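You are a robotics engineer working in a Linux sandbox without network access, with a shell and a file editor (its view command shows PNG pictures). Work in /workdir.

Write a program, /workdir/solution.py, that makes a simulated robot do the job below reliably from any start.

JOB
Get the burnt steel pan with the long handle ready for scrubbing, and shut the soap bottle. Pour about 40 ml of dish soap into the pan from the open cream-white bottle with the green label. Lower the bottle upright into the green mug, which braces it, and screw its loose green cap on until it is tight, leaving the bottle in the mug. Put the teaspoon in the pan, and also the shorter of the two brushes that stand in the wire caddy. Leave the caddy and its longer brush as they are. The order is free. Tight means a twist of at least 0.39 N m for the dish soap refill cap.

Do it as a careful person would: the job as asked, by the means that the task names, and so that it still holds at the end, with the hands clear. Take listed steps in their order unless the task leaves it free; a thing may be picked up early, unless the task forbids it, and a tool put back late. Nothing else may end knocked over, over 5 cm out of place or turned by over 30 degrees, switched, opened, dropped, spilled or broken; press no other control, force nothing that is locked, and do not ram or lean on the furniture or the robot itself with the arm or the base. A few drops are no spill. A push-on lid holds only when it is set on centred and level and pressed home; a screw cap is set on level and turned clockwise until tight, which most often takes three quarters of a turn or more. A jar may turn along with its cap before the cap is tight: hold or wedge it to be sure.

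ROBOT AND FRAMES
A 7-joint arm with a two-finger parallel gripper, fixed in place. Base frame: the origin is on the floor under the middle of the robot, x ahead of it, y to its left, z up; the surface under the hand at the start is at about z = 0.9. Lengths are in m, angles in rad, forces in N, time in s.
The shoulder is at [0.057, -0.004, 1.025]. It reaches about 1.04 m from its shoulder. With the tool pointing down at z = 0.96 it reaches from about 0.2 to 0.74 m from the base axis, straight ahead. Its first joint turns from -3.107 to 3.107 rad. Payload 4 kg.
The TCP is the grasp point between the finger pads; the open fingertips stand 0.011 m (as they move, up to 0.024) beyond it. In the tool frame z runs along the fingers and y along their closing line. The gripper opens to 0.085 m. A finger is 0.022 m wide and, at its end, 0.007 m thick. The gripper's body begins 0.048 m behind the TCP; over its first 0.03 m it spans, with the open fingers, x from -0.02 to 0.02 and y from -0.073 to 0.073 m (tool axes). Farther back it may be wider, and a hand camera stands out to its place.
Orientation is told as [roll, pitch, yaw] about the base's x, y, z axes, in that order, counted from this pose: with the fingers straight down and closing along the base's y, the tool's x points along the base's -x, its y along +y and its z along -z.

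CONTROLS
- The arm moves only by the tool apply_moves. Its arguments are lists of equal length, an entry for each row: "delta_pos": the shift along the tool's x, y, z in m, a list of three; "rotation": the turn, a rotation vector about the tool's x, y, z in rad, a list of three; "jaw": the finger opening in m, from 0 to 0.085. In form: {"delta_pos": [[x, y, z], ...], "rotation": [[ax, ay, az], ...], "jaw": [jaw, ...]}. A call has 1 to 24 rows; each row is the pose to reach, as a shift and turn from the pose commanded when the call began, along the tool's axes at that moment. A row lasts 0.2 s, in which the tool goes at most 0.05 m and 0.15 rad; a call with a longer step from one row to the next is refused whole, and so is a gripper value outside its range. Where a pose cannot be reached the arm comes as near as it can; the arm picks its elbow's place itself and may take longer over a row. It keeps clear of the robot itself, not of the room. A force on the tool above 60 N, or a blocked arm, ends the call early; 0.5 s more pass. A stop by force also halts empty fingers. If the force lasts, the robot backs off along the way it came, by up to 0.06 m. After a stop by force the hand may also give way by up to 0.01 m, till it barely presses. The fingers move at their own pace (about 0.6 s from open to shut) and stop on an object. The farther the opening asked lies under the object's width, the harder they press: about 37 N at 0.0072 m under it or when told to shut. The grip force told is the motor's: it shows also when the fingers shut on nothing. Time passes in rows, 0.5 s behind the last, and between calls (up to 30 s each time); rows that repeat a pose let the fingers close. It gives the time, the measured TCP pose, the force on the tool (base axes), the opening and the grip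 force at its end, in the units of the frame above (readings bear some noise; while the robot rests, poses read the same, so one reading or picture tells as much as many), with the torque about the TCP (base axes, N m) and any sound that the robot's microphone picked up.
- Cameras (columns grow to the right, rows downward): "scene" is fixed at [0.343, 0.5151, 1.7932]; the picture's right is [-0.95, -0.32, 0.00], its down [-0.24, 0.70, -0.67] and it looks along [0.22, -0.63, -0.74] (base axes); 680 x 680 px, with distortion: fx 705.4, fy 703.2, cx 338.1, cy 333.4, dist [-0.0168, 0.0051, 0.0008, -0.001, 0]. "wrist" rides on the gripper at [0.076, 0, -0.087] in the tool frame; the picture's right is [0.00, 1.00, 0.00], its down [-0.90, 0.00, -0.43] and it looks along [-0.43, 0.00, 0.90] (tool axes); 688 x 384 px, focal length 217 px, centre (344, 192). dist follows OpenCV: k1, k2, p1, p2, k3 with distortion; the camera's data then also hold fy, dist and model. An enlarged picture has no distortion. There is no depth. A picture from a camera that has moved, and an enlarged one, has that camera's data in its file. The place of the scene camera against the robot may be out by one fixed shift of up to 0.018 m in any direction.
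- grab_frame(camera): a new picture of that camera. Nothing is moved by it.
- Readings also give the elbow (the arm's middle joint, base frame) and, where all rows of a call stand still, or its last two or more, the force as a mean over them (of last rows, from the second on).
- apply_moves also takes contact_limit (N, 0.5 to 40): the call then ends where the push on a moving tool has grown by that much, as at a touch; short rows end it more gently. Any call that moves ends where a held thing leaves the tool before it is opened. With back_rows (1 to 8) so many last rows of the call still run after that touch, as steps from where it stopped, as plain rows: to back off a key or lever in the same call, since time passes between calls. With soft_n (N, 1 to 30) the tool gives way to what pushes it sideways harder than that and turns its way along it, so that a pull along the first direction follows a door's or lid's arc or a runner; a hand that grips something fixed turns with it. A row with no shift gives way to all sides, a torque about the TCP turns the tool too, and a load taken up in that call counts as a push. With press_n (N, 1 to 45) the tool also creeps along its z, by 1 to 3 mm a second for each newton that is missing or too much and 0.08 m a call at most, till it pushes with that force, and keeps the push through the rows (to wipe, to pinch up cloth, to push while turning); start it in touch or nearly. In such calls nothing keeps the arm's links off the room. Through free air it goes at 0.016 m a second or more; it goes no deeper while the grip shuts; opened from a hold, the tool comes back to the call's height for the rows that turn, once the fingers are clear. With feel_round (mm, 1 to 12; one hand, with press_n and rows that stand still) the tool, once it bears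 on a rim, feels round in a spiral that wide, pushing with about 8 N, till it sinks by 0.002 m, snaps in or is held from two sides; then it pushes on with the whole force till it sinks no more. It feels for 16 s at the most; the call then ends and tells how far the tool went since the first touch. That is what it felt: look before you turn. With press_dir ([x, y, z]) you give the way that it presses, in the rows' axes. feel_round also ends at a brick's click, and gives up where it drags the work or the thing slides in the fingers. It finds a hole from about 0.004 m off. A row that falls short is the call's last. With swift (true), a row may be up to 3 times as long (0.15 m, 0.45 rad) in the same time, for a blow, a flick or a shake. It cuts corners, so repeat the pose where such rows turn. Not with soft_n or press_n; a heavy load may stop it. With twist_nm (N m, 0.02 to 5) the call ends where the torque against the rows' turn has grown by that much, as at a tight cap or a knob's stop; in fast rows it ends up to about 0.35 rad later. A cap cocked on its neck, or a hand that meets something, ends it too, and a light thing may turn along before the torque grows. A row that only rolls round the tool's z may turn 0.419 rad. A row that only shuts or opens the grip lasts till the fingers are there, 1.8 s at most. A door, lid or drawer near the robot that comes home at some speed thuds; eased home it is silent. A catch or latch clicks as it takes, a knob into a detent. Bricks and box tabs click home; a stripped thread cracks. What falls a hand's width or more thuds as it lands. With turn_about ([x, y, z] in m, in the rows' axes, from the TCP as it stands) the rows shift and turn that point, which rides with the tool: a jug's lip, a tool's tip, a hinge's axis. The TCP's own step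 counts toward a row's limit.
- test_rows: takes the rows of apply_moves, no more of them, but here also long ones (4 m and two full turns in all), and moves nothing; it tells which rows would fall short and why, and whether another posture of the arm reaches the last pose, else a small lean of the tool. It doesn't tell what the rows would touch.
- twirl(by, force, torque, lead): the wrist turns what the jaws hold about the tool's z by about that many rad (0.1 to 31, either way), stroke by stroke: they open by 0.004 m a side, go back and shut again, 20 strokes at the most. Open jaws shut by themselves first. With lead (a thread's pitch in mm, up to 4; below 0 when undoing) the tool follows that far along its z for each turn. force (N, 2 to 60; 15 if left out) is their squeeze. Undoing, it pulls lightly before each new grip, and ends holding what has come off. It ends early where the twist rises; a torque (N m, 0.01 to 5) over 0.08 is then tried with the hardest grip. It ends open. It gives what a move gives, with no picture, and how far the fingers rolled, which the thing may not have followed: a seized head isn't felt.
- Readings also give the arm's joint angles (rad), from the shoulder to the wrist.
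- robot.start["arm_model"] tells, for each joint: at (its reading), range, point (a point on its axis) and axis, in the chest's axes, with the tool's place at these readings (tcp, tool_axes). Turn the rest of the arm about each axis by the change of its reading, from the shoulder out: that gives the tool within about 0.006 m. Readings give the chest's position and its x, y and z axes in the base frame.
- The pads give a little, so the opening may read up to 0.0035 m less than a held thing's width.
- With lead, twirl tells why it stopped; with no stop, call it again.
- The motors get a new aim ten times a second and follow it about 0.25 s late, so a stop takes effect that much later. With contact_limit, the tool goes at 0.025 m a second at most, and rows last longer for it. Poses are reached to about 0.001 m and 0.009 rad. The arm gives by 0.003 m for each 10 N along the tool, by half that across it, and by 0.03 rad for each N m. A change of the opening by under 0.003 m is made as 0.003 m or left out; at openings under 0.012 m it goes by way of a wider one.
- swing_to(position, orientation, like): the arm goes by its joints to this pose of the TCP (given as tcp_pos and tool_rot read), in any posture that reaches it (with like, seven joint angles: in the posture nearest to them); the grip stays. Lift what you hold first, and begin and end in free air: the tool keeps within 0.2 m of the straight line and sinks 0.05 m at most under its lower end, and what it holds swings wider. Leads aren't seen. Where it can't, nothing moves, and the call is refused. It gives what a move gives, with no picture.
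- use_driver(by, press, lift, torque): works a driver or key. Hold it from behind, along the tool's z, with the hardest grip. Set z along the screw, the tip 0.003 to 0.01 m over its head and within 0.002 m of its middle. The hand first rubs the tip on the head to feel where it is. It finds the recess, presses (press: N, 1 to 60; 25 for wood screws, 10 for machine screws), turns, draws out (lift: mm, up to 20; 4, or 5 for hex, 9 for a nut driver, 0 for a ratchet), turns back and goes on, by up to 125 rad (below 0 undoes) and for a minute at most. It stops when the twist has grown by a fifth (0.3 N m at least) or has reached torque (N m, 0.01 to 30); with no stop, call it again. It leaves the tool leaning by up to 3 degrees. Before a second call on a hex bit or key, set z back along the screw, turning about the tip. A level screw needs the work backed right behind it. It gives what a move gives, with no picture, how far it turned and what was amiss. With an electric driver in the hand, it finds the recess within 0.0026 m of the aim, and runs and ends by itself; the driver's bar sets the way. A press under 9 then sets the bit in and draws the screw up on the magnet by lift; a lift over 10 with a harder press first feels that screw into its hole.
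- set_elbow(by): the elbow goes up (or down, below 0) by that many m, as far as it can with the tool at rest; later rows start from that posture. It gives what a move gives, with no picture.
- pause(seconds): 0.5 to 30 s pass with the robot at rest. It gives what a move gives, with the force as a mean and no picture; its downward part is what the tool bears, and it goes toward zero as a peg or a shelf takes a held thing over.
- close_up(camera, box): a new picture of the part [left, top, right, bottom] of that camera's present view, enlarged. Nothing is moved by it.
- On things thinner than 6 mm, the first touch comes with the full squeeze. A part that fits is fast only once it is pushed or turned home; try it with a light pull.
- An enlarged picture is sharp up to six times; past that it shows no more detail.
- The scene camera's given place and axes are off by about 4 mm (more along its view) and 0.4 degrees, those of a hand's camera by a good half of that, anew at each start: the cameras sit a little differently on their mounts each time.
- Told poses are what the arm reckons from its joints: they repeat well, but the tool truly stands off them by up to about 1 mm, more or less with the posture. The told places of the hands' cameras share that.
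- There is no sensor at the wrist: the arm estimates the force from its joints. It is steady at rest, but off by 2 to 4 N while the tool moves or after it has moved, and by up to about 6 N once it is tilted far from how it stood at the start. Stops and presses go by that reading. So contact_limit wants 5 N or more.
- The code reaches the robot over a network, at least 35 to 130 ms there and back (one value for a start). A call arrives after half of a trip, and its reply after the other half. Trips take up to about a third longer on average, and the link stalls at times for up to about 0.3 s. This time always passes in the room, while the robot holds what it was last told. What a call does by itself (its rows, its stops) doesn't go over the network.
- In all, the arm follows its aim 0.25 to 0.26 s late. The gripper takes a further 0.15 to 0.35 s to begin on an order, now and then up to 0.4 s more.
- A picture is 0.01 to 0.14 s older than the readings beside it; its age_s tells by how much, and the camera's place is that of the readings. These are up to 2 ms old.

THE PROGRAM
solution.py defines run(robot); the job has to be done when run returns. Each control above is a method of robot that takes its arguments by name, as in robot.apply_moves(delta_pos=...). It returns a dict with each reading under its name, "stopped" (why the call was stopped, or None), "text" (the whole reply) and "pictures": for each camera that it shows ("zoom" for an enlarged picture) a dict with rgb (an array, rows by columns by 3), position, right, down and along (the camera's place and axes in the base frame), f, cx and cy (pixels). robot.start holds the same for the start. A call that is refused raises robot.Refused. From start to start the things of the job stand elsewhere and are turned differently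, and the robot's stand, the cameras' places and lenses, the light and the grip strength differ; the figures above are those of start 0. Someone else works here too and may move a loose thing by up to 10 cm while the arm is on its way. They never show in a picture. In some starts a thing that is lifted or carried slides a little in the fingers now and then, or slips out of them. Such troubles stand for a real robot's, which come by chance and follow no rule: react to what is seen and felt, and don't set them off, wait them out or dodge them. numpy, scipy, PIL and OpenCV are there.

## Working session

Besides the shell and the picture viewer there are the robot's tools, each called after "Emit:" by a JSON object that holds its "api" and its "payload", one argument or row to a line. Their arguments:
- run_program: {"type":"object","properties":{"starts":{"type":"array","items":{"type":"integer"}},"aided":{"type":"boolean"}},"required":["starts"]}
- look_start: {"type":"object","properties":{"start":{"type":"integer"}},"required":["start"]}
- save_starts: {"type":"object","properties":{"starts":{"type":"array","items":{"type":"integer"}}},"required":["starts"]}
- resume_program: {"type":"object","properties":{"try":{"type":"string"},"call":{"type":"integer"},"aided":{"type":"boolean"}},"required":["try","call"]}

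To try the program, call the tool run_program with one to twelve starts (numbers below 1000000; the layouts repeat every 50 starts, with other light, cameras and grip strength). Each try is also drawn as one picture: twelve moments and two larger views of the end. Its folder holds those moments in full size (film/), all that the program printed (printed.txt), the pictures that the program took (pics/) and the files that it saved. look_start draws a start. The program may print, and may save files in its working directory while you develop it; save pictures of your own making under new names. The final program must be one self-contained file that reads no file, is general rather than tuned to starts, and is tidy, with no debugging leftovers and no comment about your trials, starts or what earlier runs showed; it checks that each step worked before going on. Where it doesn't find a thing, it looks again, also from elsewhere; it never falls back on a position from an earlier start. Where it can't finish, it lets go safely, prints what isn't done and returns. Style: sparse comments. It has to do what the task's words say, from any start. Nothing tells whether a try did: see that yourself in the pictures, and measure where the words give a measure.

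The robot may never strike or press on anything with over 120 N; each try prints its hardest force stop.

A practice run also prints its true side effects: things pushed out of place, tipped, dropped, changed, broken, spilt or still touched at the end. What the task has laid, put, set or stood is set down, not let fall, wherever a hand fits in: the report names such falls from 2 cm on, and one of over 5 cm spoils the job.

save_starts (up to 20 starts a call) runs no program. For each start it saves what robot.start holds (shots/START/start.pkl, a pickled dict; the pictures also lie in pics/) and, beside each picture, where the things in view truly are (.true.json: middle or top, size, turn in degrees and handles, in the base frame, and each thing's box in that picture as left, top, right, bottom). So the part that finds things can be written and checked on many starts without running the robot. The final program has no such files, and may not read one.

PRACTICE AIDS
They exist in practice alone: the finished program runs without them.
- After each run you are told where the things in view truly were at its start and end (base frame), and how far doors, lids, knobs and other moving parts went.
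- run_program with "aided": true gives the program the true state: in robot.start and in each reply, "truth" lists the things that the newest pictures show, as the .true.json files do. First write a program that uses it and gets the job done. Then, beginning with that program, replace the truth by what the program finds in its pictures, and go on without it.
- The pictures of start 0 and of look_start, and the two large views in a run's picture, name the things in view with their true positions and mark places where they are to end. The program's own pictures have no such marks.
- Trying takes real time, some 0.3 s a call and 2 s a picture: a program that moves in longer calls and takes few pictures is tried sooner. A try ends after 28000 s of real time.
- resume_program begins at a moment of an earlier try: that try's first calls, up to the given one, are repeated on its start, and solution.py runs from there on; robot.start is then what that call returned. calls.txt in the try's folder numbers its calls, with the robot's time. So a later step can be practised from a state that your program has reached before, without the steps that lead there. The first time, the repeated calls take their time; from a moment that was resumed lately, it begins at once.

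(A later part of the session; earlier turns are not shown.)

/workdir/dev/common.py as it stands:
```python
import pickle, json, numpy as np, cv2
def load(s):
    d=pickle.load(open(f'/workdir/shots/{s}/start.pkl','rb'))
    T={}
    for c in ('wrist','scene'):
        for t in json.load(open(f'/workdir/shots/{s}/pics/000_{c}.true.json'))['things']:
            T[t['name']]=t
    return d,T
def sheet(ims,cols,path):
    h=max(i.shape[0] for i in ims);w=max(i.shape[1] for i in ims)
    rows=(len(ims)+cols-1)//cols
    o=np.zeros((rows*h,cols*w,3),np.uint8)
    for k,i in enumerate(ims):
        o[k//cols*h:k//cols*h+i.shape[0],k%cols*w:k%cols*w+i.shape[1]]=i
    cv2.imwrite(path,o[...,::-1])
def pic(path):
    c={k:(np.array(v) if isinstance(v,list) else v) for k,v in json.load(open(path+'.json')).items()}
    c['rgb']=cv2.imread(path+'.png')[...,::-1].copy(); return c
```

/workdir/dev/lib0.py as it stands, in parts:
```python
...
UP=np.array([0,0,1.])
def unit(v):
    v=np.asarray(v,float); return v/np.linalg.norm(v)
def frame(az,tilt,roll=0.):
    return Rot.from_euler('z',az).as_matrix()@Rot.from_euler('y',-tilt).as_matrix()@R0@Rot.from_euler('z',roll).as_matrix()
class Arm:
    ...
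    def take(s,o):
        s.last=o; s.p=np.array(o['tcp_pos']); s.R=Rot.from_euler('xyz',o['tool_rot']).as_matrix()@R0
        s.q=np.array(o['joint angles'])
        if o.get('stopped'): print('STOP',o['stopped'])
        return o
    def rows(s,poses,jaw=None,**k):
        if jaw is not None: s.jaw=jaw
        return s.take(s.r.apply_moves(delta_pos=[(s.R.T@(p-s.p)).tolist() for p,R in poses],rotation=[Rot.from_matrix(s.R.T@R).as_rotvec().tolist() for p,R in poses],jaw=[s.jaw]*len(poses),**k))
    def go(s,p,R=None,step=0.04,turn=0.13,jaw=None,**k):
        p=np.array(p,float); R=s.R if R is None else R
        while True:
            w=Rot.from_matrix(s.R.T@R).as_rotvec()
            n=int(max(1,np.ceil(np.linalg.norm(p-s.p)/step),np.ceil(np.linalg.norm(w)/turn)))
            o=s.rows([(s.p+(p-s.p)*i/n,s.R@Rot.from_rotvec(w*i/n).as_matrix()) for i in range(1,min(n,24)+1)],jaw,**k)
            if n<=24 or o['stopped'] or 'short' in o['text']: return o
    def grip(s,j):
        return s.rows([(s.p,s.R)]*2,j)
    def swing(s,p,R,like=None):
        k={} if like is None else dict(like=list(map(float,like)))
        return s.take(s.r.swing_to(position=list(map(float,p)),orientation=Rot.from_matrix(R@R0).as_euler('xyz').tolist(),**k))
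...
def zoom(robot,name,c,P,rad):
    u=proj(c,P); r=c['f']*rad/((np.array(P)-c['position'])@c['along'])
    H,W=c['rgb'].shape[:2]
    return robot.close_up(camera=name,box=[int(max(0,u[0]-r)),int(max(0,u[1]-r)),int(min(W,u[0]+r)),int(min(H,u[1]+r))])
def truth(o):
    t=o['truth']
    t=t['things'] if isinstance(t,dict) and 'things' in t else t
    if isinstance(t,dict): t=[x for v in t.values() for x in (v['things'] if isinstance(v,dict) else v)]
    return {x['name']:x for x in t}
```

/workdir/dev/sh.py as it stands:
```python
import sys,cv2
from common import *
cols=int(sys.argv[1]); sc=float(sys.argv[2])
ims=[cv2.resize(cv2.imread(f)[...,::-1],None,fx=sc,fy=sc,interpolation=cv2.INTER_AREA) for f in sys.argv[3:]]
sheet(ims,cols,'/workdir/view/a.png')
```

```bash
cd /workdir; head -22 runs/011_start4/printed.txt
```

```text
140.3 [0.2854, -0.1916, 1.1154] [-0.009, -0.002, -1.095] [-1.9, -0.6, -1.5] [-0.31, -0.06, -0.18] 0.0359 31.1 2.262
    [('tle', [0.285, -0.191, 1.002], -41.0, 0), ('mug', [0.294, -0.175, 0.947], 62.0, 0), ('cap', [0.285, -0.191, 1.096], 40.0, 1)]
142.6 [0.2863, -0.1911, 1.1147] [0.002, -0.002, -1.101] [-2.3, 0.9, 29.9] [-2.36, 0.82, 26.18] [-0.16, 0.16, -0.15] 0.0356 30.3 2.257
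    [('tle', [0.286, -0.191, 1.002], -41.0, 0), ('mug', [0.294, -0.175, 0.947], 62.0, 0), ('cap', [0.286, -0.191, 1.096], 40.0, 0)]
145.2 [0.2869, -0.1915, 1.1139] [0.0, 0.002, -2.089] [-3.4, 1.0, 31.3] [-0.19, 0.0, -0.18] 0.0356 30.7 1.548
    [('tle', [0.286, -0.191, 1.002], -41.0, 0), ('mug', [0.294, -0.175, 0.947], 62.0, 0), ('cap', [0.287, -0.192, 1.095], -16.0, 0)]
147.8 [0.2868, -0.192, 1.1133] [-0.002, 0.011, -3.093] [-3.1, 3.0, 27.6] [-0.5, -0.18, -0.03] 0.0356 31.2 0.635
    [('tle', [0.286, -0.191, 1.002], -41.0, 0), ('mug', [0.294, -0.175, 0.947], 62.0, 0), ('cap', [0.286, -0.192, 1.095], -74.0, 0)]
150.4 [0.2865, -0.1922, 1.1125] [-0.009, 0.011, 2.196] [-3.8, -0.2, 25.3] [-0.21, -0.22, -0.04] 0.0356 30.9 -0.333
    [('tle', [0.286, -0.191, 1.002], -42.0, 0), ('mug', [0.294, -0.175, 0.947], 62.0, 0), ('cap', [0.286, -0.192, 1.094], -131.0, 0)]
153.1 [0.2865, -0.1923, 1.1114] [-0.009, -0.002, 1.192] [-2.0, 1.1, 28.5] [-0.23, 0.17, 0.01] 0.0356 31.0 -1.311
    [('tle', [0.286, -0.191, 1.002], -42.0, 0), ('mug', [0.294, -0.175, 0.947], 62.0, 0), ('cap', [0.286, -0.192, 1.093], 172.0, 0)]
155.7 [0.2863, -0.1919, 1.1108] [-0.003, -0.012, 0.192] [-2.4, 0.3, 29.7] [0.06, -0.1, 0.0] 0.0356 30.6 -2.295
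    [('tle', [0.287, -0.191, 1.002], -42.0, 0), ('mug', [0.294, -0.175, 0.947], 62.0, 0), ('cap', [0.287, -0.191, 1.093], 115.0, 0)]
157.4 [0.2868, -0.1924, 1.1109] [-0.001, -0.012, 0.194] [-0.2, -0.6, -1.1] [-0.49, -0.49, -0.75] [0.03, -0.14, -0.09] 0.0549 0.1 -2.293
    [('tle', [0.286, -0.191, 1.002], -42.0, 0), ('mug', [0.294, -0.175, 0.947], 62.0, 0), ('cap', [0.286, -0.191, 1.093], 115.0, 0)]
165.2 [0.2854, -0.1914, 1.1126] [0.002, 0.003, -1.593] [0.0, 0.4, -1.9] [-0.02, 0.38, -1.77] [-0.01, -0.2, -0.16] 0.0369 30.5 1.0
    [('tle', [0.286, -0.191, 1.002], -42.0, 0), ('mug', [0.294, -0.175, 0.947], 62.0, 0), ('cap', [0.285, -0.191, 1.093], 115.0, 0)]
167.4 [0.286, -0.1903, 1.1121] [0.009, 0.0, -1.594] [-0.9, -1.6, 29.5] [-0.83, -1.22, 25.88] [-0.13, -0.17, -0.16] 0.0369 31.0 0.998
    [('tle', [0.286, -0.19, 1.002], -42.0, 0), ('mug', [0.294, -0.175, 0.947], 62.0, 0), ('cap', [0.286, -0.19, 1.093], 115.0, 0)]
170.0 [0.2864, -0.1908, 1.1114] [0.002, 0.007, -2.586] [-3.5, -0.4, 29.3] [-0.35, -0.17, 0.17] 0.0369 31.4 0.34
    [('tle', [0.286, -0.191, 1.002], -42.0, 0), ('mug', [0.295, -0.175, 0.947], 62.0, 0), ('cap', [0.287, -0.19, 1.092], 58.0, 0)]
```

```bash
cd /workdir; grep -E " 165\.[0-9] s" runs/011_start4/calls.txt; cat > dev/e6.py <<'E'
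def run(robot):
    a=Arm(robot); a.jaw=0.0
    def rep():
        T=truth(a.last);b,m,c=[T[n] for n in ('dish soap refill bottle','used mug','dish soap refill cap')];o=a.last
        print(o['t'],o['tcp_pos'],round(np.degrees(o['tool_rot'][2])),o['force'],o['torque'][2],'b',b['yaw'],'m',m['yaw'],'c',c['yaw'],'rel',(c['yaw']-b['yaw'])%360,o.get('sound',''))
    robot.grab_frame(camera='scene')
    for N,n in ((30,8),(35,2),(40,2),(45,3)):
        a.rows([(a.p,a.R)]*(8 if N==30 else 3),press_n=N);rep()
        for i in range(n):
            o=a.rows([(a.p,a.R@Rot.from_rotvec([0,0,(0.2 if (N,i)==(30,0) else 0.035)*k]).as_matrix()) for k in range(1,4)],press_n=N);rep()
    a.grip(0.055);rep()
E
cat dev/lib0.py dev/e6.py > solution.py
```

```text
127 165.2 s apply_moves
```

Emit:
{"api": "resume_program", "payload": {
  "try": "011_start4",
  "call": 127,
  "aided": true
}}

```text
start 4: the program ran to its end; ended at 192 s after 21 calls; force stops 0; side effects: none; picture: runs/012_start4/film.png
truly, at the start (base frame, m): dish soap refill bottle middle [0.599, -0.099, 0.995], turned 135.0 degrees; burnt milk pan middle [0.813, -0.154, 0.949], turned 70.0 degrees; used mug middle [0.294, -0.175, 0.947], turned 62.0 degrees; used teaspoon middle [0.508, -0.217, 0.907], turned 96.0 degrees; coconut fibre pot brush middle [0.763, 0.185, 1.004], turned 130.0 degrees; tap spout middle [0.673, 0.368, 1.193], turned to 0.0 degrees (shut 0.0, open 55.0); dish soap refill cap middle [0.48, -0.1, 0.909], turned -90.0 degrees; wooden dish brush middle [0.81, 0.19, 1.03], turned 146.0 degrees; soap pump middle [0.791, 0.076, 1.051], slid to -0.0 (shut 0.0, open 0.011); clip jaw middle [0.723, 0.116, 0.924], turned to -0.0 degrees (shut -20.0, open 24.0);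 tap lever middle [0.782, 0.28, 1.033], turned to 0.0 degrees (shut 0.0, open 18.0); pump collar middle [0.798, 0.076, 0.985], turned -91.0 degrees; wire hanging clip middle [0.747, 0.117, 0.935], turned -90.0 degrees; tap heat hub middle [0.77, 0.305, 0.997], turned to -0.0 degrees (shut 0.0, open 70.0); soap dispenser middle [0.798, 0.076, 0.98], turned -91.0 degrees
truly, at the end (base frame, m): dish soap refill bottle middle [0.287, -0.191, 1.002], turned -74.0 degrees; burnt milk pan middle [0.813, -0.154, 0.949], turned 70.0 degrees; used mug middle [0.297, -0.175, 0.947], turned 57.0 degrees; used teaspoon middle [0.508, -0.217, 0.907], turned 96.0 degrees; dish soap refill cap middle [0.287, -0.191, 1.092], turned 19.0 degrees; cutlery unit drawer middle [0.448, -0.38, 0.777], slid to 0.0 (shut 0.0, open 0.565); greasy dinner plate middle [0.575, -0.47, 0.912], turned -90.0 degrees
truly, parts that move: tap spout turns from 0 (shut) to 55 (open) degrees: 0 at the start, 0 to 0 on the way, 0 at the end; soap pump slides from 0 (shut) to 11 (open) mm: -0 at the start, -0 to -0 on the way, -0 at the end; clip jaw turns from -20 (shut) to 24 (open) degrees: -0 at the start, -0 to -0 on the way, -0 at the end; tap lever turns from 0 (shut) to 18 (open) degrees: 0 at the start, 0 to 0 on the way, 0 at the end; tap heat hub turns from 0 (shut) to 70 (open) degrees: -0 at the start, -0 to -0 on the way, -0 at the end; cutlery unit drawer slides from 0 (shut) to 565 (open) mm: 0 at the start, 0 to 0 on the way, 0 at the end
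167.6 [0.2858, -0.1903, 1.1122] -91 [-0.6, -1.7, 29.9] -0.19 b -42.0 m 62.0 c 115.0 rel 157.0 
169.1 [0.2863, -0.1907, 1.1118] -125 [-1.0, -3.3, 28.4] -0.03 b -42.0 m 62.0 c 81.0 rel 123.0 
170.3 [0.2864, -0.1909, 1.1116] -132 [-2.0, -3.4, 30.6] -0.11 b -42.0 m 62.0 c 74.0 rel 116.0 
171.5 [0.2866, -0.1911, 1.1115] -138 [-2.2, -1.3, 29.6] 0.02 b -42.0 m 62.0 c 68.0 rel 110.0 
172.8 [0.2868, -0.1909, 1.1115] -143 [-2.8, -2.8, 28.2] 0.11 b -42.0 m 62.0 c 62.0 rel 104.0 
174.0 [0.2867, -0.1908, 1.1113] -149 [-3.7, -0.8, 32.4] 0.15 b -43.0 m 62.0 c 56.0 rel 99.0 
175.2 [0.2865, -0.1907, 1.1112] -155 [-3.6, 0.0, 32.0] 0.22 b -45.0 m 61.0 c 51.0 rel 96.0 
176.4 [0.2869, -0.1904, 1.111] -161 [-2.7, -0.2, 30.7] 0.34 b -49.0 m 60.0 c 45.0 rel 94.0 
177.7 [0.2869, -0.1907, 1.1109] -167 [-2.1, -0.3, 29.5] 0.31 b -54.0 m 59.0 c 40.0 rel 94.0 
178.9 [0.287, -0.191, 1.1109] -167 [-2.4, 0.2, 33.9] 0.08 b -54.0 m 59.0 c 40.0 rel 94.0 
180.1 [0.2872, -0.1908, 1.1089] -173 [-2.3, 0.2, 31.8] 0.26 b -56.0 m 59.0 c 38.0 rel 94.0 
181.4 [0.2874, -0.1905, 1.1069] -179 [-0.6, -0.6, 31.9] 0.3 b -57.0 m 59.0 c 36.0 rel 93.0 
182.7 [0.2873, -0.1904, 1.1058] -180 [-1.2, -1.2, 36.8] 0.0 b -58.0 m 59.0 c 36.0 rel 94.0 
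183.9 [0.2879, -0.1905, 1.1015] 174 [-1.5, 0.3, 33.7] -0.01 b -58.0 m 58.0 c 36.0 rel 94.0 
185.1 [0.2881, -0.1907, 1.0994] 169 [-1.7, 0.7, 37.5] 0.38 b -59.0 m 58.0 c 34.0 rel 93.0 
186.3 [0.2882, -0.1911, 1.096] 169 [-0.6, 1.7, 37.3] 0.12 b -59.0 m 58.0 c 34.0 rel 93.0 
187.5 [0.2883, -0.1909, 1.093] 163 [-0.9, -0.2, 39.5] 0.42 b -62.0 m 58.0 c 31.0 rel 93.0 
188.8 [0.2884, -0.191, 1.0929] 157 [-1.7, 0.8, 46.6] 0.45 b -68.0 m 58.0 c 25.0 rel 93.0 
190.0 [0.2882, -0.191, 1.0929] 151 [-2.8, 1.3, 46.6] 0.31 b -74.0 m 57.0 c 19.0 rel 93.0 
191.9 [0.2886, -0.1918, 1.093] 151 [-0.8, 0.3, -0.6] -0.02 b -74.0 m 57.0 c 19.0 rel 93.0
```

```bash
cd /workdir; cat > dev/e6.py <<'E'
def run(robot):
    a=Arm(robot); a.jaw=0.0
    def rep():
        T=truth(a.last);b,m,c=[T[n] for n in ('dish soap refill bottle','used mug','dish soap refill cap')];o=a.last
        print(o['t'],o['tcp_pos'],round(np.degrees(o['tool_rot'][2])),o['force'],o['torque'][2],o['gripper_width'],'b',b['yaw'],'m',m['yaw'],'c',c['yaw'],'rel',(c['yaw']-b['yaw'])%360,o.get('sound',''))
    robot.grab_frame(camera='scene')
    a.grip(0.055);a.go([0.286,-0.191,1.135]);a.grip(0.024);rep()
    a.go([0.286,-0.191,1.12],step=0.002,contact_limit=6);rep()
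    for N,n in ((45,13),):
        a.rows([(a.p,a.R)]*8,press_n=N);rep()
        for i in range(n):
            o=a.rows([(a.p,a.R@Rot.from_rotvec([0,0,(0.2 if i==0 else 0.035)*k]).as_matrix()) for k in range(1,4)],press_n=N);rep()
    sc=robot.grab_frame(camera='scene')['pictures']['scene']
    zoom(robot,'scene',sc,a.p,0.08)
    for i in range(3): a.take(robot.pause(seconds=0.5));rep()
    a.go(a.p+[0,0,0.03]);rep()
    for i in range(5):
        o=a.rows([(a.p,a.R@Rot.from_rotvec([0,0,0.035*k]).as_matrix()) for k in range(1,4)]);print(o['torque'])
E
cat dev/lib0.py dev/e6.py > solution.py
```

```text
(no output)
```

Emit:
{"api": "resume_program", "payload": {
  "try": "011_start4",
  "call": 127,
  "aided": true
}}

```text
start 4: the program ran to its end; ended at 201 s after 30 calls; force stops 0; side effects: none; picture: runs/013_start4/film.png
truly, at the start (base frame, m): dish soap refill bottle middle [0.599, -0.099, 0.995], turned 135.0 degrees; burnt milk pan middle [0.813, -0.154, 0.949], turned 70.0 degrees; used mug middle [0.294, -0.175, 0.947], turned 62.0 degrees; used teaspoon middle [0.508, -0.217, 0.907], turned 96.0 degrees; coconut fibre pot brush middle [0.763, 0.185, 1.004], turned 130.0 degrees; tap spout middle [0.673, 0.368, 1.193], turned to 0.0 degrees (shut 0.0, open 55.0); dish soap refill cap middle [0.48, -0.1, 0.909], turned -90.0 degrees; wooden dish brush middle [0.81, 0.19, 1.03], turned 146.0 degrees; soap pump middle [0.791, 0.076, 1.051], slid to -0.0 (shut 0.0, open 0.011); clip jaw middle [0.723, 0.116, 0.924], turned to -0.0 degrees (shut -20.0, open 24.0); tap lever middle [0.782, 0.28, 1.033], turned to 0.0 degrees (shut 0.0, open 18.0); pump collar middle [0.798, 0.076, 0.985], turned -91.0 degrees; wire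 hanging clip middle [0.747, 0.117, 0.935], turned -90.0 degrees; tap heat hub middle [0.77, 0.305, 0.997], turned to -0.0 degrees (shut 0.0, open 70.0); soap dispenser middle [0.798, 0.076, 0.98], turned -91.0 degrees
truly, at the end (base frame, m): dish soap refill bottle middle [0.287, -0.19, 1.002], turned -76.0 degrees; burnt milk pan middle [0.813, -0.154, 0.949], turned 70.0 degrees; used mug middle [0.297, -0.175, 0.947], turned 57.0 degrees; used teaspoon middle [0.508, -0.217, 0.907], turned 96.0 degrees; dish soap refill cap middle [0.287, -0.19, 1.092], turned 11.0 degrees; cutlery unit drawer middle [0.448, -0.38, 0.777], slid to 0.0 (shut 0.0, open 0.565)
truly, parts that move: tap spout turns from 0 (shut) to 55 (open) degrees: 0 at the start, 0 to 0 on the way, 0 at the end; soap pump slides from 0 (shut) to 11 (open) mm: -0 at the start, -0 to -0 on the way, -0 at the end; clip jaw turns from -20 (shut) to 24 (open) degrees: -0 at the start, -0 to -0 on the way, -0 at the end; tap lever turns from 0 (shut) to 18 (open) degrees: 0 at the start, 0 to 0 on the way, 0 at the end; tap heat hub turns from 0 (shut) to 70 (open) degrees: -0 at the start, -0 to -0 on the way, -0 at the end; cutlery unit drawer slides from 0 (shut) to 565 (open) mm: 0 at the start, 0 to 0 on the way, 0 at the end
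169.2 [0.2865, -0.1911, 1.1344] -91 [-0.9, -0.7, 0.3] -0.13 0.0237 b -42.0 m 62.0 c 115.0 rel 157.0 
STOP stopped in row 8: the force on the tool changed by as much as was asked; the commanded pose now lies on the row's line, as far along as the tool got
171.4 [0.2859, -0.1909, 1.1258] -91 [-0.1, -1.1, 0.9] 0.07 0.0237 b -42.0 m 62.0 c 115.0 rel 157.0 
173.7 [0.2864, -0.1904, 1.1247] -91 [-3.0, -3.2, 44.7] 0.13 0.026 b -42.0 m 62.0 c 115.0 rel 157.0 
175.2 [0.2867, -0.1906, 1.1243] -125 [-1.6, -1.0, 46.9] 0.07 0.026 b -42.0 m 62.0 c 81.0 rel 123.0 
176.4 [0.2868, -0.1904, 1.1243] -132 [-3.6, -2.2, 42.3] 0.05 0.026 b -42.0 m 62.0 c 74.0 rel 116.0 
177.6 [0.2868, -0.1907, 1.1242] -137 [-3.4, -2.4, 47.0] 0.03 0.0265 b -42.0 m 62.0 c 69.0 rel 111.0 
178.9 [0.287, -0.1906, 1.1244] -144 [-4.3, -1.9, 43.7] 0.07 0.026 b -42.0 m 62.0 c 63.0 rel 105.0 
180.1 [0.2871, -0.1905, 1.1242] -149 [-4.6, -2.3, 47.0] 0.07 0.0265 b -43.0 m 62.0 c 57.0 rel 100.0 
181.3 [0.2873, -0.1905, 1.1242] -155 [-3.2, -1.8, 46.2] 0.31 0.0265 b -43.0 m 61.0 c 51.0 rel 94.0 
182.5 [0.2873, -0.1906, 1.1241] -161 [-4.9, -1.9, 44.7] 0.37 0.0265 b -45.0 m 61.0 c 45.0 rel 90.0 
183.7 [0.2871, -0.1907, 1.1241] -167 [-3.7, 0.1, 46.4] 0.44 0.0265 b -48.0 m 60.0 c 40.0 rel 88.0 
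184.9 [0.2874, -0.1905, 1.1241] -173 [-3.6, -0.3, 43.0] 0.39 0.026 b -52.0 m 60.0 c 34.0 rel 86.0 
186.2 [0.2873, -0.1909, 1.1241] -179 [-4.0, -0.3, 45.0] 0.39 0.0265 b -58.0 m 59.0 c 29.0 rel 87.0 
187.4 [0.2875, -0.1908, 1.1241] 175 [-3.3, -0.8, 43.5] 0.44 0.026 b -64.0 m 58.0 c 23.0 rel 87.0 
188.7 [0.2877, -0.1912, 1.124] 169 [-2.7, 0.2, 43.2] 0.42 0.026 b -69.0 m 58.0 c 17.0 rel 86.0 
189.9 [0.2873, -0.1916, 1.124] 163 [-2.5, 1.6, 45.4] 0.37 0.026 b -75.0 m 58.0 c 11.0 rel 86.0 
191.3 [0.2874, -0.1917, 1.124] 162 [-2.4, 1.6, 45.6] 0.1 0.0265 b -76.0 m 57.0 c 11.0 rel 87.0 
192.4 [0.2874, -0.1917, 1.124] 162 [-2.4, 1.6, 45.6] 0.01 0.0265 b -76.0 m 57.0 c 11.0 rel 87.0 
193.5 [0.2874, -0.1917, 1.124] 162 [-2.4, 1.5, 45.6] 0.0 0.026 b -76.0 m 57.0 c 11.0 rel 87.0 
STOP stopped in row 1: the held thing left the tool; the commanded pose is now the measured one
194.5 [0.2853, -0.191, 1.136] 162 [0.1, -1.1, -1.6] -0.29 0.0237 b -76.0 m 57.0 c 11.0 rel 87.0 
[0.02, -0.19, -0.23]
[0.16, -0.07, -0.14]
[0.07, -0.36, -0.2]
[-0.04, -0.41, -0.01]
[0.26, -0.23, -0.09]
```

```bash
cd /workdir; cat > dev/e7.py <<'E'
def run(robot):
    a=Arm(robot)
    def rep(tag,n=None):
        o=a.last;T=truth(o)
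        print(tag,o['tcp_pos'],o['force'],o['gripper_width'],o['joint angles'],{k:v for k,v in T.get(n,{}).items() if k not in('name','size')})
    def shot(X,rad):
        c=dict(position=a.p+a.R@[0.076,0,-0.087],right=a.R[:,1],down=a.R@[-0.902,0,-0.4316],along=a.R@[-0.4316,0,0.902],f=217.2,cx=344,cy=192,rgb=np.zeros((384,688)))
        zoom(robot,'wrist',c,X,rad)
    sp='used teaspoon'
    S=np.array([0.508,-0.217,0]);y=np.radians(96);d=np.array([np.cos(y),np.sin(y),0])
    a.go(a.p+[0,0,0.06],jaw=0.085)
    R=frame(y+np.pi,0,np.pi)
    a.swing(S+[0,0,1.2],R,[-0.3,0.3,0,1.1,0,1.7,-1]);rep('sw')
    G=S-0.01*d
    a.go(G+0.04*d+[0,0,1.0],R);shot(S+[0,0,0.905],0.085)
    a.go(G+[0,0,0.96],R,jaw=0.03);a.go(G+[0,0,0.9255],R,step=0.01);a.grip(0);rep('g',sp)
    a.go(G+[0,0,1.08],R,step=0.02);robot.grab_frame(camera='wrist');rep('up',sp)
    P=np.array([0.788,-0.222,0]);az=-0.3;R=frame(az,0.6,np.pi);h=unit(R[:,2]*[1,1,0]);left=np.cross(UP,h)
    tip=np.array([-0.08,0,0.018])
    goal=P-0.042*h-0.02*left+[0,0,0.905]-R@tip
    a.go(goal+[0,0,0.1],R);a.go(goal+[0,0,0.02],R);rep('over',sp)
    a.go(goal+[0,0,0.003],R,step=0.004,contact_limit=5);robot.grab_frame(camera='wrist');rep('down',sp)
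    a.grip(0.022);rep('open',sp);a.go(a.p-0.08*R[:,2]);robot.grab_frame(camera='wrist');rep('out',sp)
    a.go([0.6,-0.1,1.2],R,jaw=0.085)
    b=np.array([0.763,0.185,1.03])
    a.go(b+[-0.1,0,0.16],frame(0,0.7,np.pi));shot(b,0.08)
    for az in (0.7,0,-0.35):
        R=frame(az,1.4,np.pi);a.go(b-0.13*R[:,2]-[0,0,0.02 if az<0.5 else -0.02],R);shot(b,0.11);rep('look')
E
cat dev/lib0.py dev/e7.py > solution.py; tail -1 runs/013_start4/calls.txt
```

```text
157 200.6 s apply_moves
```

Emit:
{"api": "resume_program", "payload": {
  "try": "013_start4",
  "call": 157,
  "aided": true
}}

```text
start 4: the program ran to its end; ended at 236 s after 25 calls; force stops 0; side effects: none; picture: runs/014_start4/film.png
truly, at the start (base frame, m): dish soap refill bottle middle [0.599, -0.099, 0.995], turned 135.0 degrees; burnt milk pan middle [0.813, -0.154, 0.949], turned 70.0 degrees; used mug middle [0.294, -0.175, 0.947], turned 62.0 degrees; used teaspoon middle [0.508, -0.217, 0.907], turned 96.0 degrees; coconut fibre pot brush middle [0.763, 0.185, 1.004], turned 130.0 degrees; tap spout middle [0.673, 0.368, 1.193], turned to 0.0 degrees (shut 0.0, open 55.0); dish soap refill cap middle [0.48, -0.1, 0.909], turned -90.0 degrees; wooden dish brush middle [0.81, 0.19, 1.03], turned 146.0 degrees; soap pump middle [0.791, 0.076, 1.051], slid to -0.0 (shut 0.0, open 0.011); clip jaw middle [0.723, 0.116, 0.924], turned to -0.0 degrees (shut -20.0, open 24.0); tap lever middle [0.782, 0.28, 1.033], turned to 0.0 degrees (shut 0.0, open 18.0); pump collar middle [0.798, 0.076, 0.985], turned -91.0 degrees; wire hanging clip middle [0.747, 0.117, 0.935], turned -90.0 degrees; tap heat hub middle [0.77, 0.305, 0.997], turned to -0.0 degrees (shut 0.0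, open 70.0); soap dispenser middle [0.798, 0.076, 0.98], turned -91.0 degrees
truly, at the end (base frame, m): dish soap refill bottle middle [0.287, -0.19, 1.002], turned -76.0 degrees; burnt milk pan middle [0.813, -0.154, 0.949], turned 70.0 degrees; used mug middle [0.297, -0.175, 0.947], turned 57.0 degrees; used teaspoon middle [0.799, -0.242, 0.945], turned 167.0 degrees; coconut fibre pot brush middle [0.763, 0.185, 1.004], turned 130.0 degrees; tap lever middle [0.782, 0.28, 1.033], turned to 0.0 degrees (shut 0.0, open 18.0); tap heat hub middle [0.77, 0.305, 0.997], turned to -0.0 degrees (shut 0.0, open 70.0); clip jaw middle [0.723, 0.116, 0.924], turned to -0.0 degrees (shut -20.0, open 24.0); wooden dish brush middle [0.81, 0.19, 1.03], turned 146.0 degrees; wire hanging clip middle [0.747, 0.117, 0.935], turned -90.0 degrees; wire sink caddy middle [0.805, 0.133, 0.958], turned -90.0 degrees; soap pump middle [0.791, 0.076, 1.051], slid to -0.0 (shut 0.0, open 0.011); tap spout middle [0.673, 0.368, 1.193], turned to 0.0 degrees (shut 0.0, open 55.0); pump collar middle [0.798, 0.076, 0.985], turned -91.0 degrees; striped knitted scrubber middle [0.729, 0.12, 0.86], its own corners [[0.726, 0.163, 0.813], [0.727, 0.087, 0.805], [0.735, 0.076, 0.906], [0.728, 0.151, 0.915]], 15% lying open; soap dispenser middle [0.798, 0.076, 0.98], turned -91.0 degrees
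truly, parts that move: tap spout turns from 0 (shut) to 55 (open) degrees: 0 at the start, 0 to 0 on the way, 0 at the end; soap pump slides from 0 (shut) to 11 (open) mm: -0 at the start, -0 to -0 on the way, -0 at the end; clip jaw turns from -20 (shut) to 24 (open) degrees: -0 at the start, -0 to -0 on the way, -0 at the end; tap lever turns from 0 (shut) to 18 (open) degrees: 0 at the start, 0 to 0 on the way, 0 at the end; tap heat hub turns from 0 (shut) to 70 (open) degrees: -0 at the start, -0 to -0 on the way, -0 at the end; cutlery unit drawer slides from 0 (shut) to 565 (open) mm: 0 at the start, 0 to 0 on the way, 0 at the end
sw [0.5085, -0.2172, 1.1997] [-0.7, -0.1, -1.1] 0.0853 [-0.405, 0.513, 0.127, 0.674, -0.07, 1.96, -0.979] {}
g [0.5092, -0.2267, 0.9256] [-1.5, 0.4, 0.0] 0.0073 [-0.407, 0.56, 0.098, 1.494, -0.056, 1.087, -0.951] {'centre': [0.508, -0.217, 0.907], 'yaw': 95.0, 'tilt': 1, 'foot_top_z': [0.9, 0.915], 'handles': [[0.51, -0.236, 0.907]]}
up [0.5085, -0.2275, 1.0808] [0.7, -0.1, -3.2] 0.0073 [-0.4, 0.461, 0.122, 1.147, -0.051, 1.534, -0.956] {'centre': [0.507, -0.218, 1.062], 'yaw': 95.0, 'tilt': 1, 'foot_top_z': [1.055, 1.07], 'handles': [[0.509, -0.237, 1.062]]}
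over [0.7946, -0.2448, 0.985] [0.3, -0.9, -2.9] 0.0073 [-0.396, 0.791, -0.145, 1.047, 0.131, 0.712, -0.044] {'centre': [0.797, -0.245, 0.964], 'yaw': 163.0, 'tilt': 34, 'foot_top_z': [0.919, 1.009], 'handles': [[0.812, -0.25, 0.975]]}
STOP stopped in row 5: the force on the tool changed by as much as was asked; the commanded pose now lies on the row's line, as far along as the tool got
down [0.7956, -0.2456, 0.9689] [-1.9, 0.5, 0.4] 0.0073 [-0.396, 0.805, -0.14, 1.072, 0.133, 0.672, -0.047] {'centre': [0.798, -0.246, 0.948], 'yaw': 163.0, 'tilt': 35, 'foot_top_z': [0.902, 0.993], 'handles': [[0.813, -0.251, 0.959]]}
open [0.7956, -0.2456, 0.969] [-1.4, 0.3, 0.1] 0.0221 [-0.396, 0.805, -0.14, 1.073, 0.133, 0.672, -0.047] {'centre': [0.799, -0.242, 0.945], 'yaw': 167.0, 'tilt': 39, 'foot_top_z': [0.895, 0.994], 'handles': [[0.814, -0.245, 0.955]]}
out [0.7521, -0.2319, 1.035] [0.8, 0.5, -1.0] 0.0221 [-0.414, 0.644, -0.154, 1.166, 0.117, 0.74, -0.042] {'centre': [0.799, -0.242, 0.945], 'yaw': 167.0, 'tilt': 39, 'foot_top_z': [0.895, 0.994], 'handles': [[0.814, -0.245, 0.955]]}
look [0.6639, 0.1034, 1.0719] [-3.1, -0.9, 1.8] 0.0848 [-0.97, 0.888, -1.157, 2.014, 0.955, -0.412, 0.058] {}
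look [0.6354, 0.1846, 1.0327] [1.1, -2.2, -0.3] 0.0848 [0.29, 0.606, -0.408, 2.236, -0.681, -1.271, 0.389] {}
look [0.6432, 0.2284, 1.0315] [1.2, -3.1, 0.4] 0.0848 [0.55, 0.761, -0.442, 1.836, -1.232, -1.48, 0.661] {}
```

```bash
cd /workdir; cd $(ls -d runs/*|tail -1)/pics; tail -1 ../calls.txt; ls *.png; python3 /workdir/dev/sh.py 3 0.9 $(ls *.png | tail -8)
```

```text
182 235.9 s close_up
197_zoom.png
202_wrist.png
207_wrist.png
210_wrist.png
213_zoom.png
216_zoom.png
218_zoom.png
220_zoom.png
```

View /workdir/view/a.png

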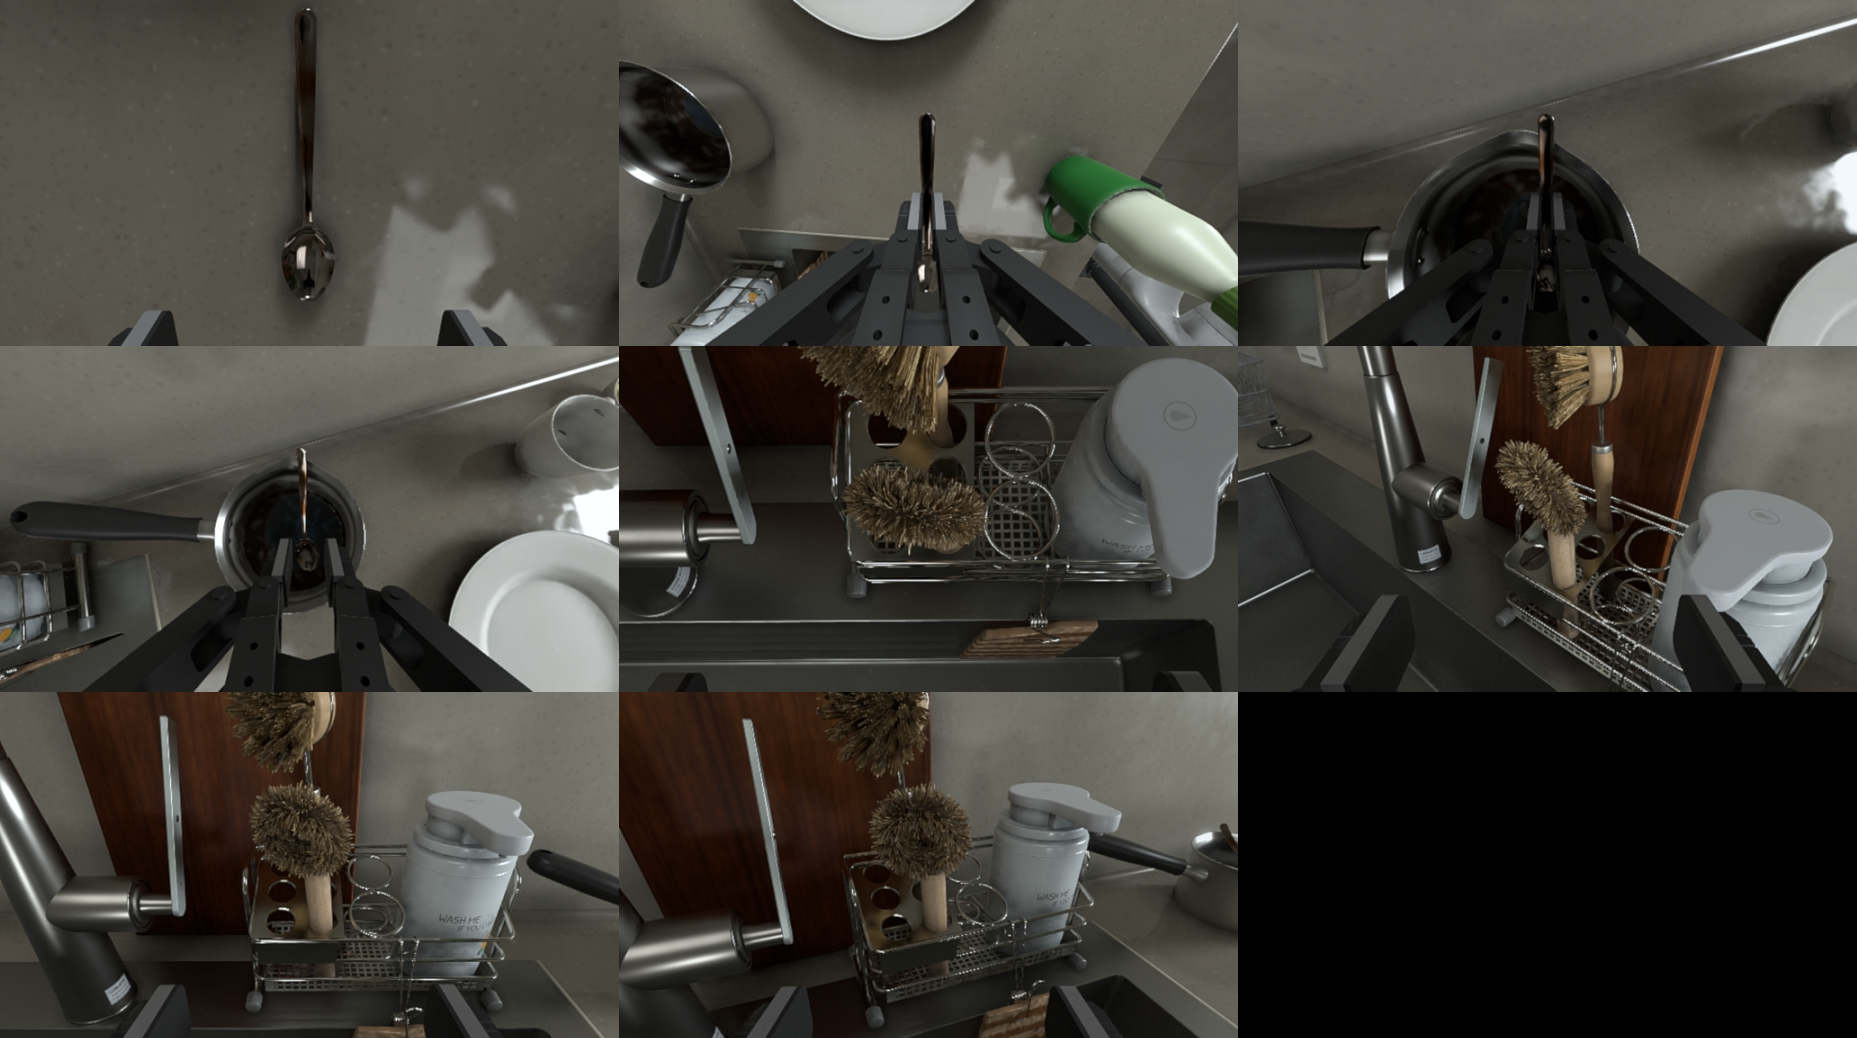

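```bash
cd /workdir/dev; cat > t5.py <<'E'
from common import *
from lib0 import *
C=[pic('../runs/014_start4/pics/%d_zoom'%i) for i in (216,218,220)]
off=[(1238,346),(0,692),(619,692)]
def ray(c,u,v): return unit(c['along']+c['right']*(u-c['cx'])/c['f']+c['down']*(v-c['cy'])/c['f'])
def tri(uv):
    A=0;b=0
    for c,o,(u,v) in zip(C,off,uv):
        d=ray(c,(u-o[0])/.9,(v-o[1])/.9);M=np.eye(3)-np.outer(d,d);A=A+M;b=b+M@c['position']
    return np.linalg.solve(A,b).round(4)
for n,uv in dict(top=[(1562,533),(318,876),(932,874)],plate=[(1567,585),(320,928),(935,925)],foot=[(1569,635),(325,975),(939,970)],headc=[(1540,488),(299,830),(920,830)],headtop=[(1512,447),(290,787),(920,787)],lever=[(1492,360),(165,718),(747,720)],nozzle=[(1705,600),(512,845),(1103,821)],longlow=[(1560,425),(270,770),(872,772)]).items(): print(n,tri(uv))
c=C[1];print('width',24/.9/c['f']*((tri([(1564,560),(319,903),(933,900)])-c['position'])@c['along']))
c=pic('../runs/014_start4/pics/210_wrist')
for u,v in ((480,388),(200,470)):
    d=ray(c,u/.9,(v-346)/.9);print('wall',c['position']+d*(0.905-c['position'][2])/d[2])
E
python3 t5.py
```

```text
top [0.7716 0.1811 1.0185]
plate [0.7748 0.1778 0.9729]
foot [0.7745 0.1729 0.9241]
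headc [0.7625 0.1924 1.0528]
headtop [0.7457 0.1971 1.0815]
lever [0.8043 0.2734 1.1081]
nozzle [0.7359 0.0792 1.0531]
longlow [0.8029 0.2105 1.0781]
width 0.01723169330871362
wall [ 0.91038399 -0.53182397  0.905     ]
wall [ 0.90611949 -0.12683766  0.905     ]
```

```bash
cd /workdir; cat > dev/e8.py <<'E'
def run(robot):
    a=Arm(robot)
    def rep(tag,*ns):
        o=a.last;T=truth(o)
        print(tag,o['tcp_pos'],o['force'],o['gripper_width'],o['joint angles'],[[v for k,v in T.get(n,{}).items() if k not in('name','size','handles')] for n in ns])
    def shot(): a.last['truth']=robot.grab_frame(camera='wrist')['truth']
    br='coconut fibre pot brush';lb='wooden dish brush';sp='used teaspoon'
    H=np.array([0.773,0.1795,1.0]);R=frame(0,1.5,np.pi);G=H-0.007*R[:,2]
    a.go(G-0.08*R[:,2],R,jaw=0.045);a.go(G,R,step=0.015);a.grip(0);shot();rep('g',br,lb)
    foot=R.T@(np.array([0.7745,0.173,0.922])-G)
    a.go(G+[-0.003,0.005,0.07],R,step=0.005,contact_limit=8);shot();rep('up',br,lb)
    a.go(G+[-0.1,0,0.1],R,step=0.02);a.go(G+[-0.1,-0.05,0.2],frame(0,1.2,np.pi));rep('out',br,lb)
    P=np.array([0.788,-0.222,0]);az=-0.3;R=frame(az,0.5,np.pi);h=unit(R[:,2]*[1,1,0]);left=np.cross(UP,h)
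    goal=P-0.042*h+0.02*left+[0,0,0.911]-R@foot
    a.go(goal+[0,0,0.18],R);a.go(goal+[0,0,0.05],R);shot();rep('over',br,sp)
    a.go(goal+[0,0,0.0],R,step=0.004,contact_limit=5);shot();rep('down',br,sp)
    a.grip(0.035);rep('open',br,sp);a.go(a.p-0.08*R[:,2],step=0.015);shot();rep('out',br,sp)
    sc=robot.grab_frame(camera='scene')['pictures']['scene']
    zoom(robot,'scene',sc,P+[0,0,0.96],0.12)
E
cat dev/lib0.py dev/e8.py > solution.py
```

```text
(no output)
```

Emit:
{"api": "resume_program", "payload": {
  "try": "014_start4",
  "call": 182,
  "aided": true
}}

```text
start 4: the program ran to its end; ended at 262 s after 18 calls; force stops 0; side effects: none; picture: runs/015_start4/film.png
truly, at the start (base frame, m): dish soap refill bottle middle [0.599, -0.099, 0.995], turned 135.0 degrees; burnt milk pan middle [0.813, -0.154, 0.949], turned 70.0 degrees; used mug middle [0.294, -0.175, 0.947], turned 62.0 degrees; used teaspoon middle [0.508, -0.217, 0.907], turned 96.0 degrees; coconut fibre pot brush middle [0.763, 0.185, 1.004], turned 130.0 degrees; tap spout middle [0.673, 0.368, 1.193], turned to 0.0 degrees (shut 0.0, open 55.0); dish soap refill cap middle [0.48, -0.1, 0.909], turned -90.0 degrees; wooden dish brush middle [0.81, 0.19, 1.03], turned 146.0 degrees; soap pump middle [0.791, 0.076, 1.051], slid to -0.0 (shut 0.0, open 0.011); clip jaw middle [0.723, 0.116, 0.924], turned to -0.0 degrees (shut -20.0, open 24.0); tap lever middle [0.782, 0.28, 1.033], turned to 0.0 degrees (shut 0.0, open 18.0); pump collar middle [0.798, 0.076, 0.985], turned -91.0 degrees; wire hanging clip middle [0.747, 0.117, 0.935], turned -90.0 degrees; tap heat hub middle [0.77, 0.305, 0.997], turned to -0.0 degrees (shut 0.0, open 70.0); soap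 dispenser middle [0.798, 0.076, 0.98], turned -91.0 degrees
truly, at the end (base frame, m): dish soap refill bottle middle [0.287, -0.19, 1.002], turned -76.0 degrees; burnt milk pan middle [0.813, -0.147, 0.949], turned 75.0 degrees; used mug middle [0.297, -0.175, 0.947], turned 57.0 degrees; used teaspoon middle [0.803, -0.235, 0.943], turned 173.0 degrees; coconut fibre pot brush middle [0.807, -0.206, 0.959], turned 148.0 degrees; pump collar middle [0.797, 0.081, 0.985], turned -92.0 degrees; soap dispenser middle [0.797, 0.081, 0.98], turned -92.0 degrees; wire hanging clip middle [0.747, 0.12, 0.935], turned -90.0 degrees; clip jaw middle [0.723, 0.119, 0.924], turned to -0.0 degrees (shut -20.0, open 24.0); wire sink caddy middle [0.805, 0.138, 0.958], turned -91.0 degrees; striped knitted scrubber middle [0.729, 0.122, 0.86], its own corners [[0.726, 0.165, 0.813], [0.728, 0.089, 0.805], [0.735, 0.079, 0.906], [0.727, 0.154, 0.914]], 13% lying open; greasy dinner plate middle [0.575, -0.47, 0.912], turned -90.0 degrees; used teacup middle [0.8, -0.565, 0.931], turned -60.0 degrees
truly, parts that move: tap spout turns from 0 (shut) to 55 (open) degrees: 0 at the start, 0 to 0 on the way, 0 at the end; soap pump slides from 0 (shut) to 11 (open) mm: -0 at the start, -0 to -0 on the way, -0 at the end; clip jaw turns from -20 (shut) to 24 (open) degrees: -0 at the start, -0 to -0 on the way, -0 at the end; tap lever turns from 0 (shut) to 18 (open) degrees: 0 at the start, 0 to 0 on the way, -0 at the end; tap heat hub turns from 0 (shut) to 70 (open) degrees: -0 at the start, -0 to -0 on the way, 0 at the end; cutlery unit drawer slides from 0 (shut) to 565 (open) mm: 0 at the start, 0 to 0 on the way, 0 at the end
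g [0.7665, 0.1793, 0.9999] [-2.1, -0.7, -1.3] 0.0164 [0.321, 0.84, -0.145, 1.899, -0.457, -1.176, 0.272] [[[0.763, 0.186, 1.004], 128.0, 3, [0.92, 1.089]], [[0.81, 0.191, 1.03], 145.0, 6, [0.916, 1.144]]]
up [0.7632, 0.1847, 1.0707] [-1.9, 0.2, -0.1] 0.0164 [0.335, 0.679, -0.145, 1.881, -0.534, -1.019, 0.361] [[[0.76, 0.191, 1.075], 128.0, 3, [0.991, 1.16]], [[0.811, 0.202, 1.021], 148.0, 23, [0.904, 1.138]]]
out [0.6667, 0.1289, 1.2009] [-0.8, -0.9, -0.4] 0.0164 [0.166, 0.145, -0.244, 1.854, -1.485, -0.391, 1.356] [[[0.665, 0.135, 1.206], 127.0, 14, [1.116, 1.296]], [[0.811, 0.202, 1.021], 148.0, 23, [0.904, 1.138]]]
over [0.8141, -0.2023, 1.0099] [-0.1, -0.5, -0.1] 0.0164 [-0.466, 0.948, -0.705, 0.735, -2.438, -1.119, 2.822] [[[0.819, -0.196, 1.014], 97.0, 55, [0.932, 1.097]], [[0.799, -0.242, 0.945], 167.0, 39, [0.895, 0.994]]]
STOP stopped in row 13: the force on the tool changed by as much as was asked; the commanded pose now lies on the row's line, as far along as the tool got
down [0.8145, -0.2034, 0.9692] [-0.2, -1.3, -0.5] 0.0164 [-0.496, 0.958, -0.696, 0.871, -2.393, -0.981, 2.751] [[[0.819, -0.197, 0.974], 97.0, 53, [0.891, 1.057]], [[0.799, -0.241, 0.945], 167.0, 39, [0.895, 0.994]]]
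open [0.8139, -0.2034, 0.9683] [0.4, -1.9, -0.6] 0.0348 [-0.49, 0.965, -0.698, 0.852, -2.395, -1.004, 2.761] [[[0.807, -0.206, 0.959], 148.0, 62, [0.891, 1.028]], [[0.802, -0.236, 0.943], 173.0, 38, [0.895, 0.991]]]
out [0.777, -0.1917, 1.0392] [1.9, -1.1, -0.6] 0.0348 [-0.534, 0.833, -0.756, 0.909, -2.423, -1.091, 2.756] [[[0.807, -0.206, 0.959], 148.0, 62, [0.891, 1.028]], [[0.803, -0.235, 0.943], 173.0, 38, [0.895, 0.991]]]
```

```bash
cd /workdir; cd $(ls -d runs/*|tail -1)/pics; python3 /workdir/dev/sh.py 3 0.7 $(ls *.png | tail -6)
```

```text
(no output)
```

View /workdir/view/a.png

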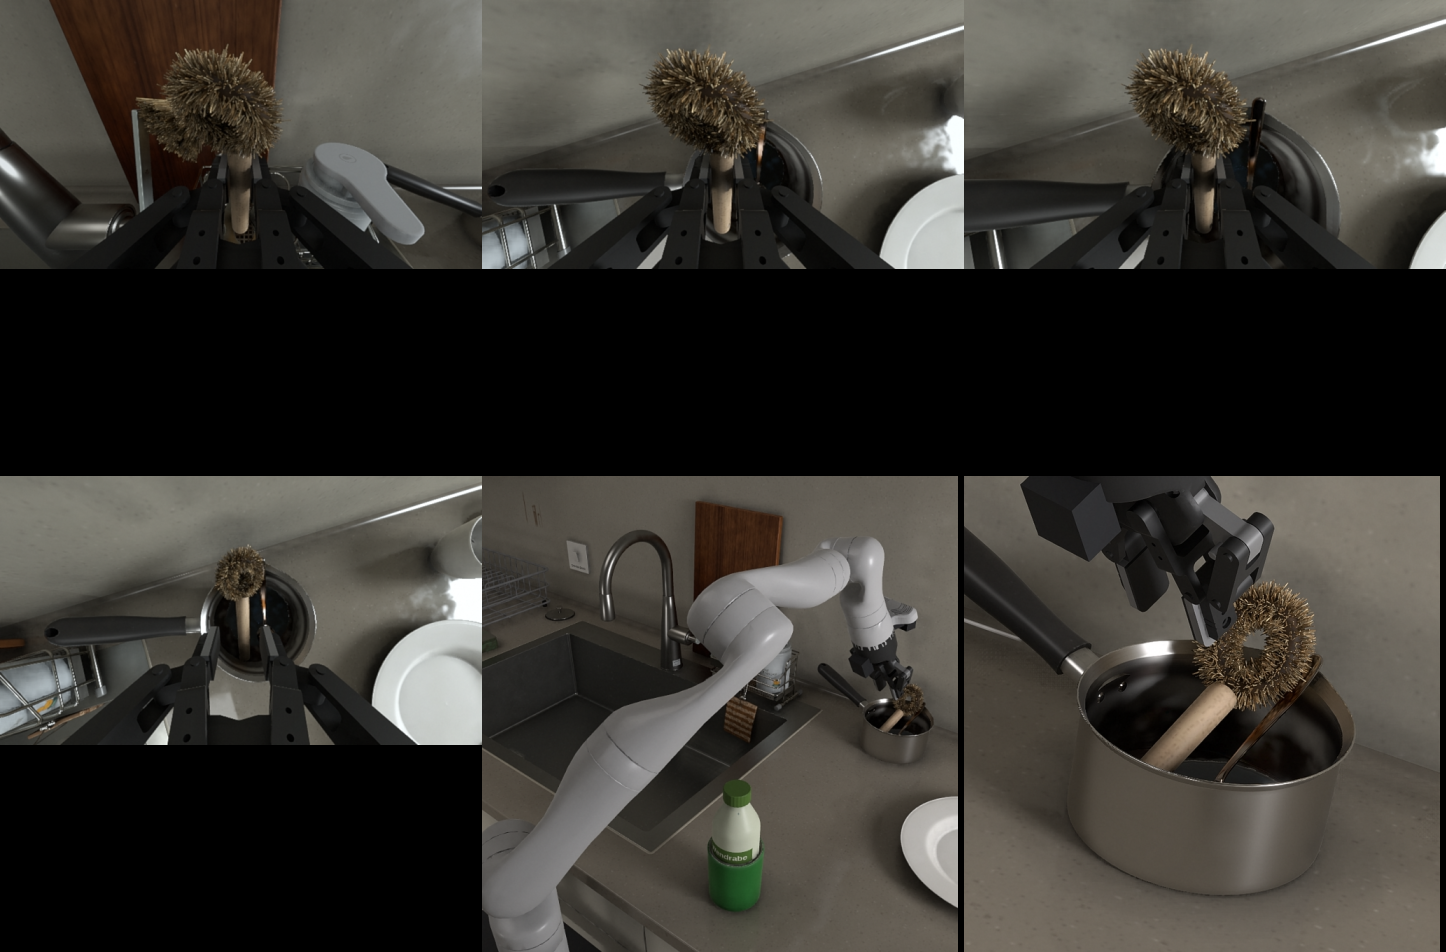

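```bash
cd /workdir; cat > dev/e8.py <<'E'
def run(robot):
    a=Arm(robot)
    def rep(tag,*ns):
        o=a.last;T=truth(o)
        print(tag,o['tcp_pos'],o['force'],o['gripper_width'],[[v for k,v in T.get(n,{}).items() if k not in('name','size','handles','foot_top_z')] for n in ns])
    def shot(): a.last['truth']=robot.grab_frame(camera='wrist')['truth']
    N='coconut fibre pot brush','wooden dish brush','wire sink caddy'
    H=np.array([0.773,0.1793,1.0]);R=frame(0,1.5,np.pi-0.075);G=H-0.007*R[:,2];print(R[:,0])
    a.go(G-0.08*R[:,2],R,jaw=0.045);shot();rep('pre',*N);a.go(G,R,step=0.015);a.go(G,R);rep('at',*N);a.grip(0.024);a.grip(0);rep('g',*N)
    for k in range(1,9):
        a.go(G+np.array([-0.02,0.075,1])*0.009*k,R,step=0.004);rep('up',*N)
    a.go(G+[-0.1,0,0.1],R,step=0.02);rep('out',*N)
E
cat dev/lib0.py dev/e8.py > solution.py
```

```text
(no output)
```

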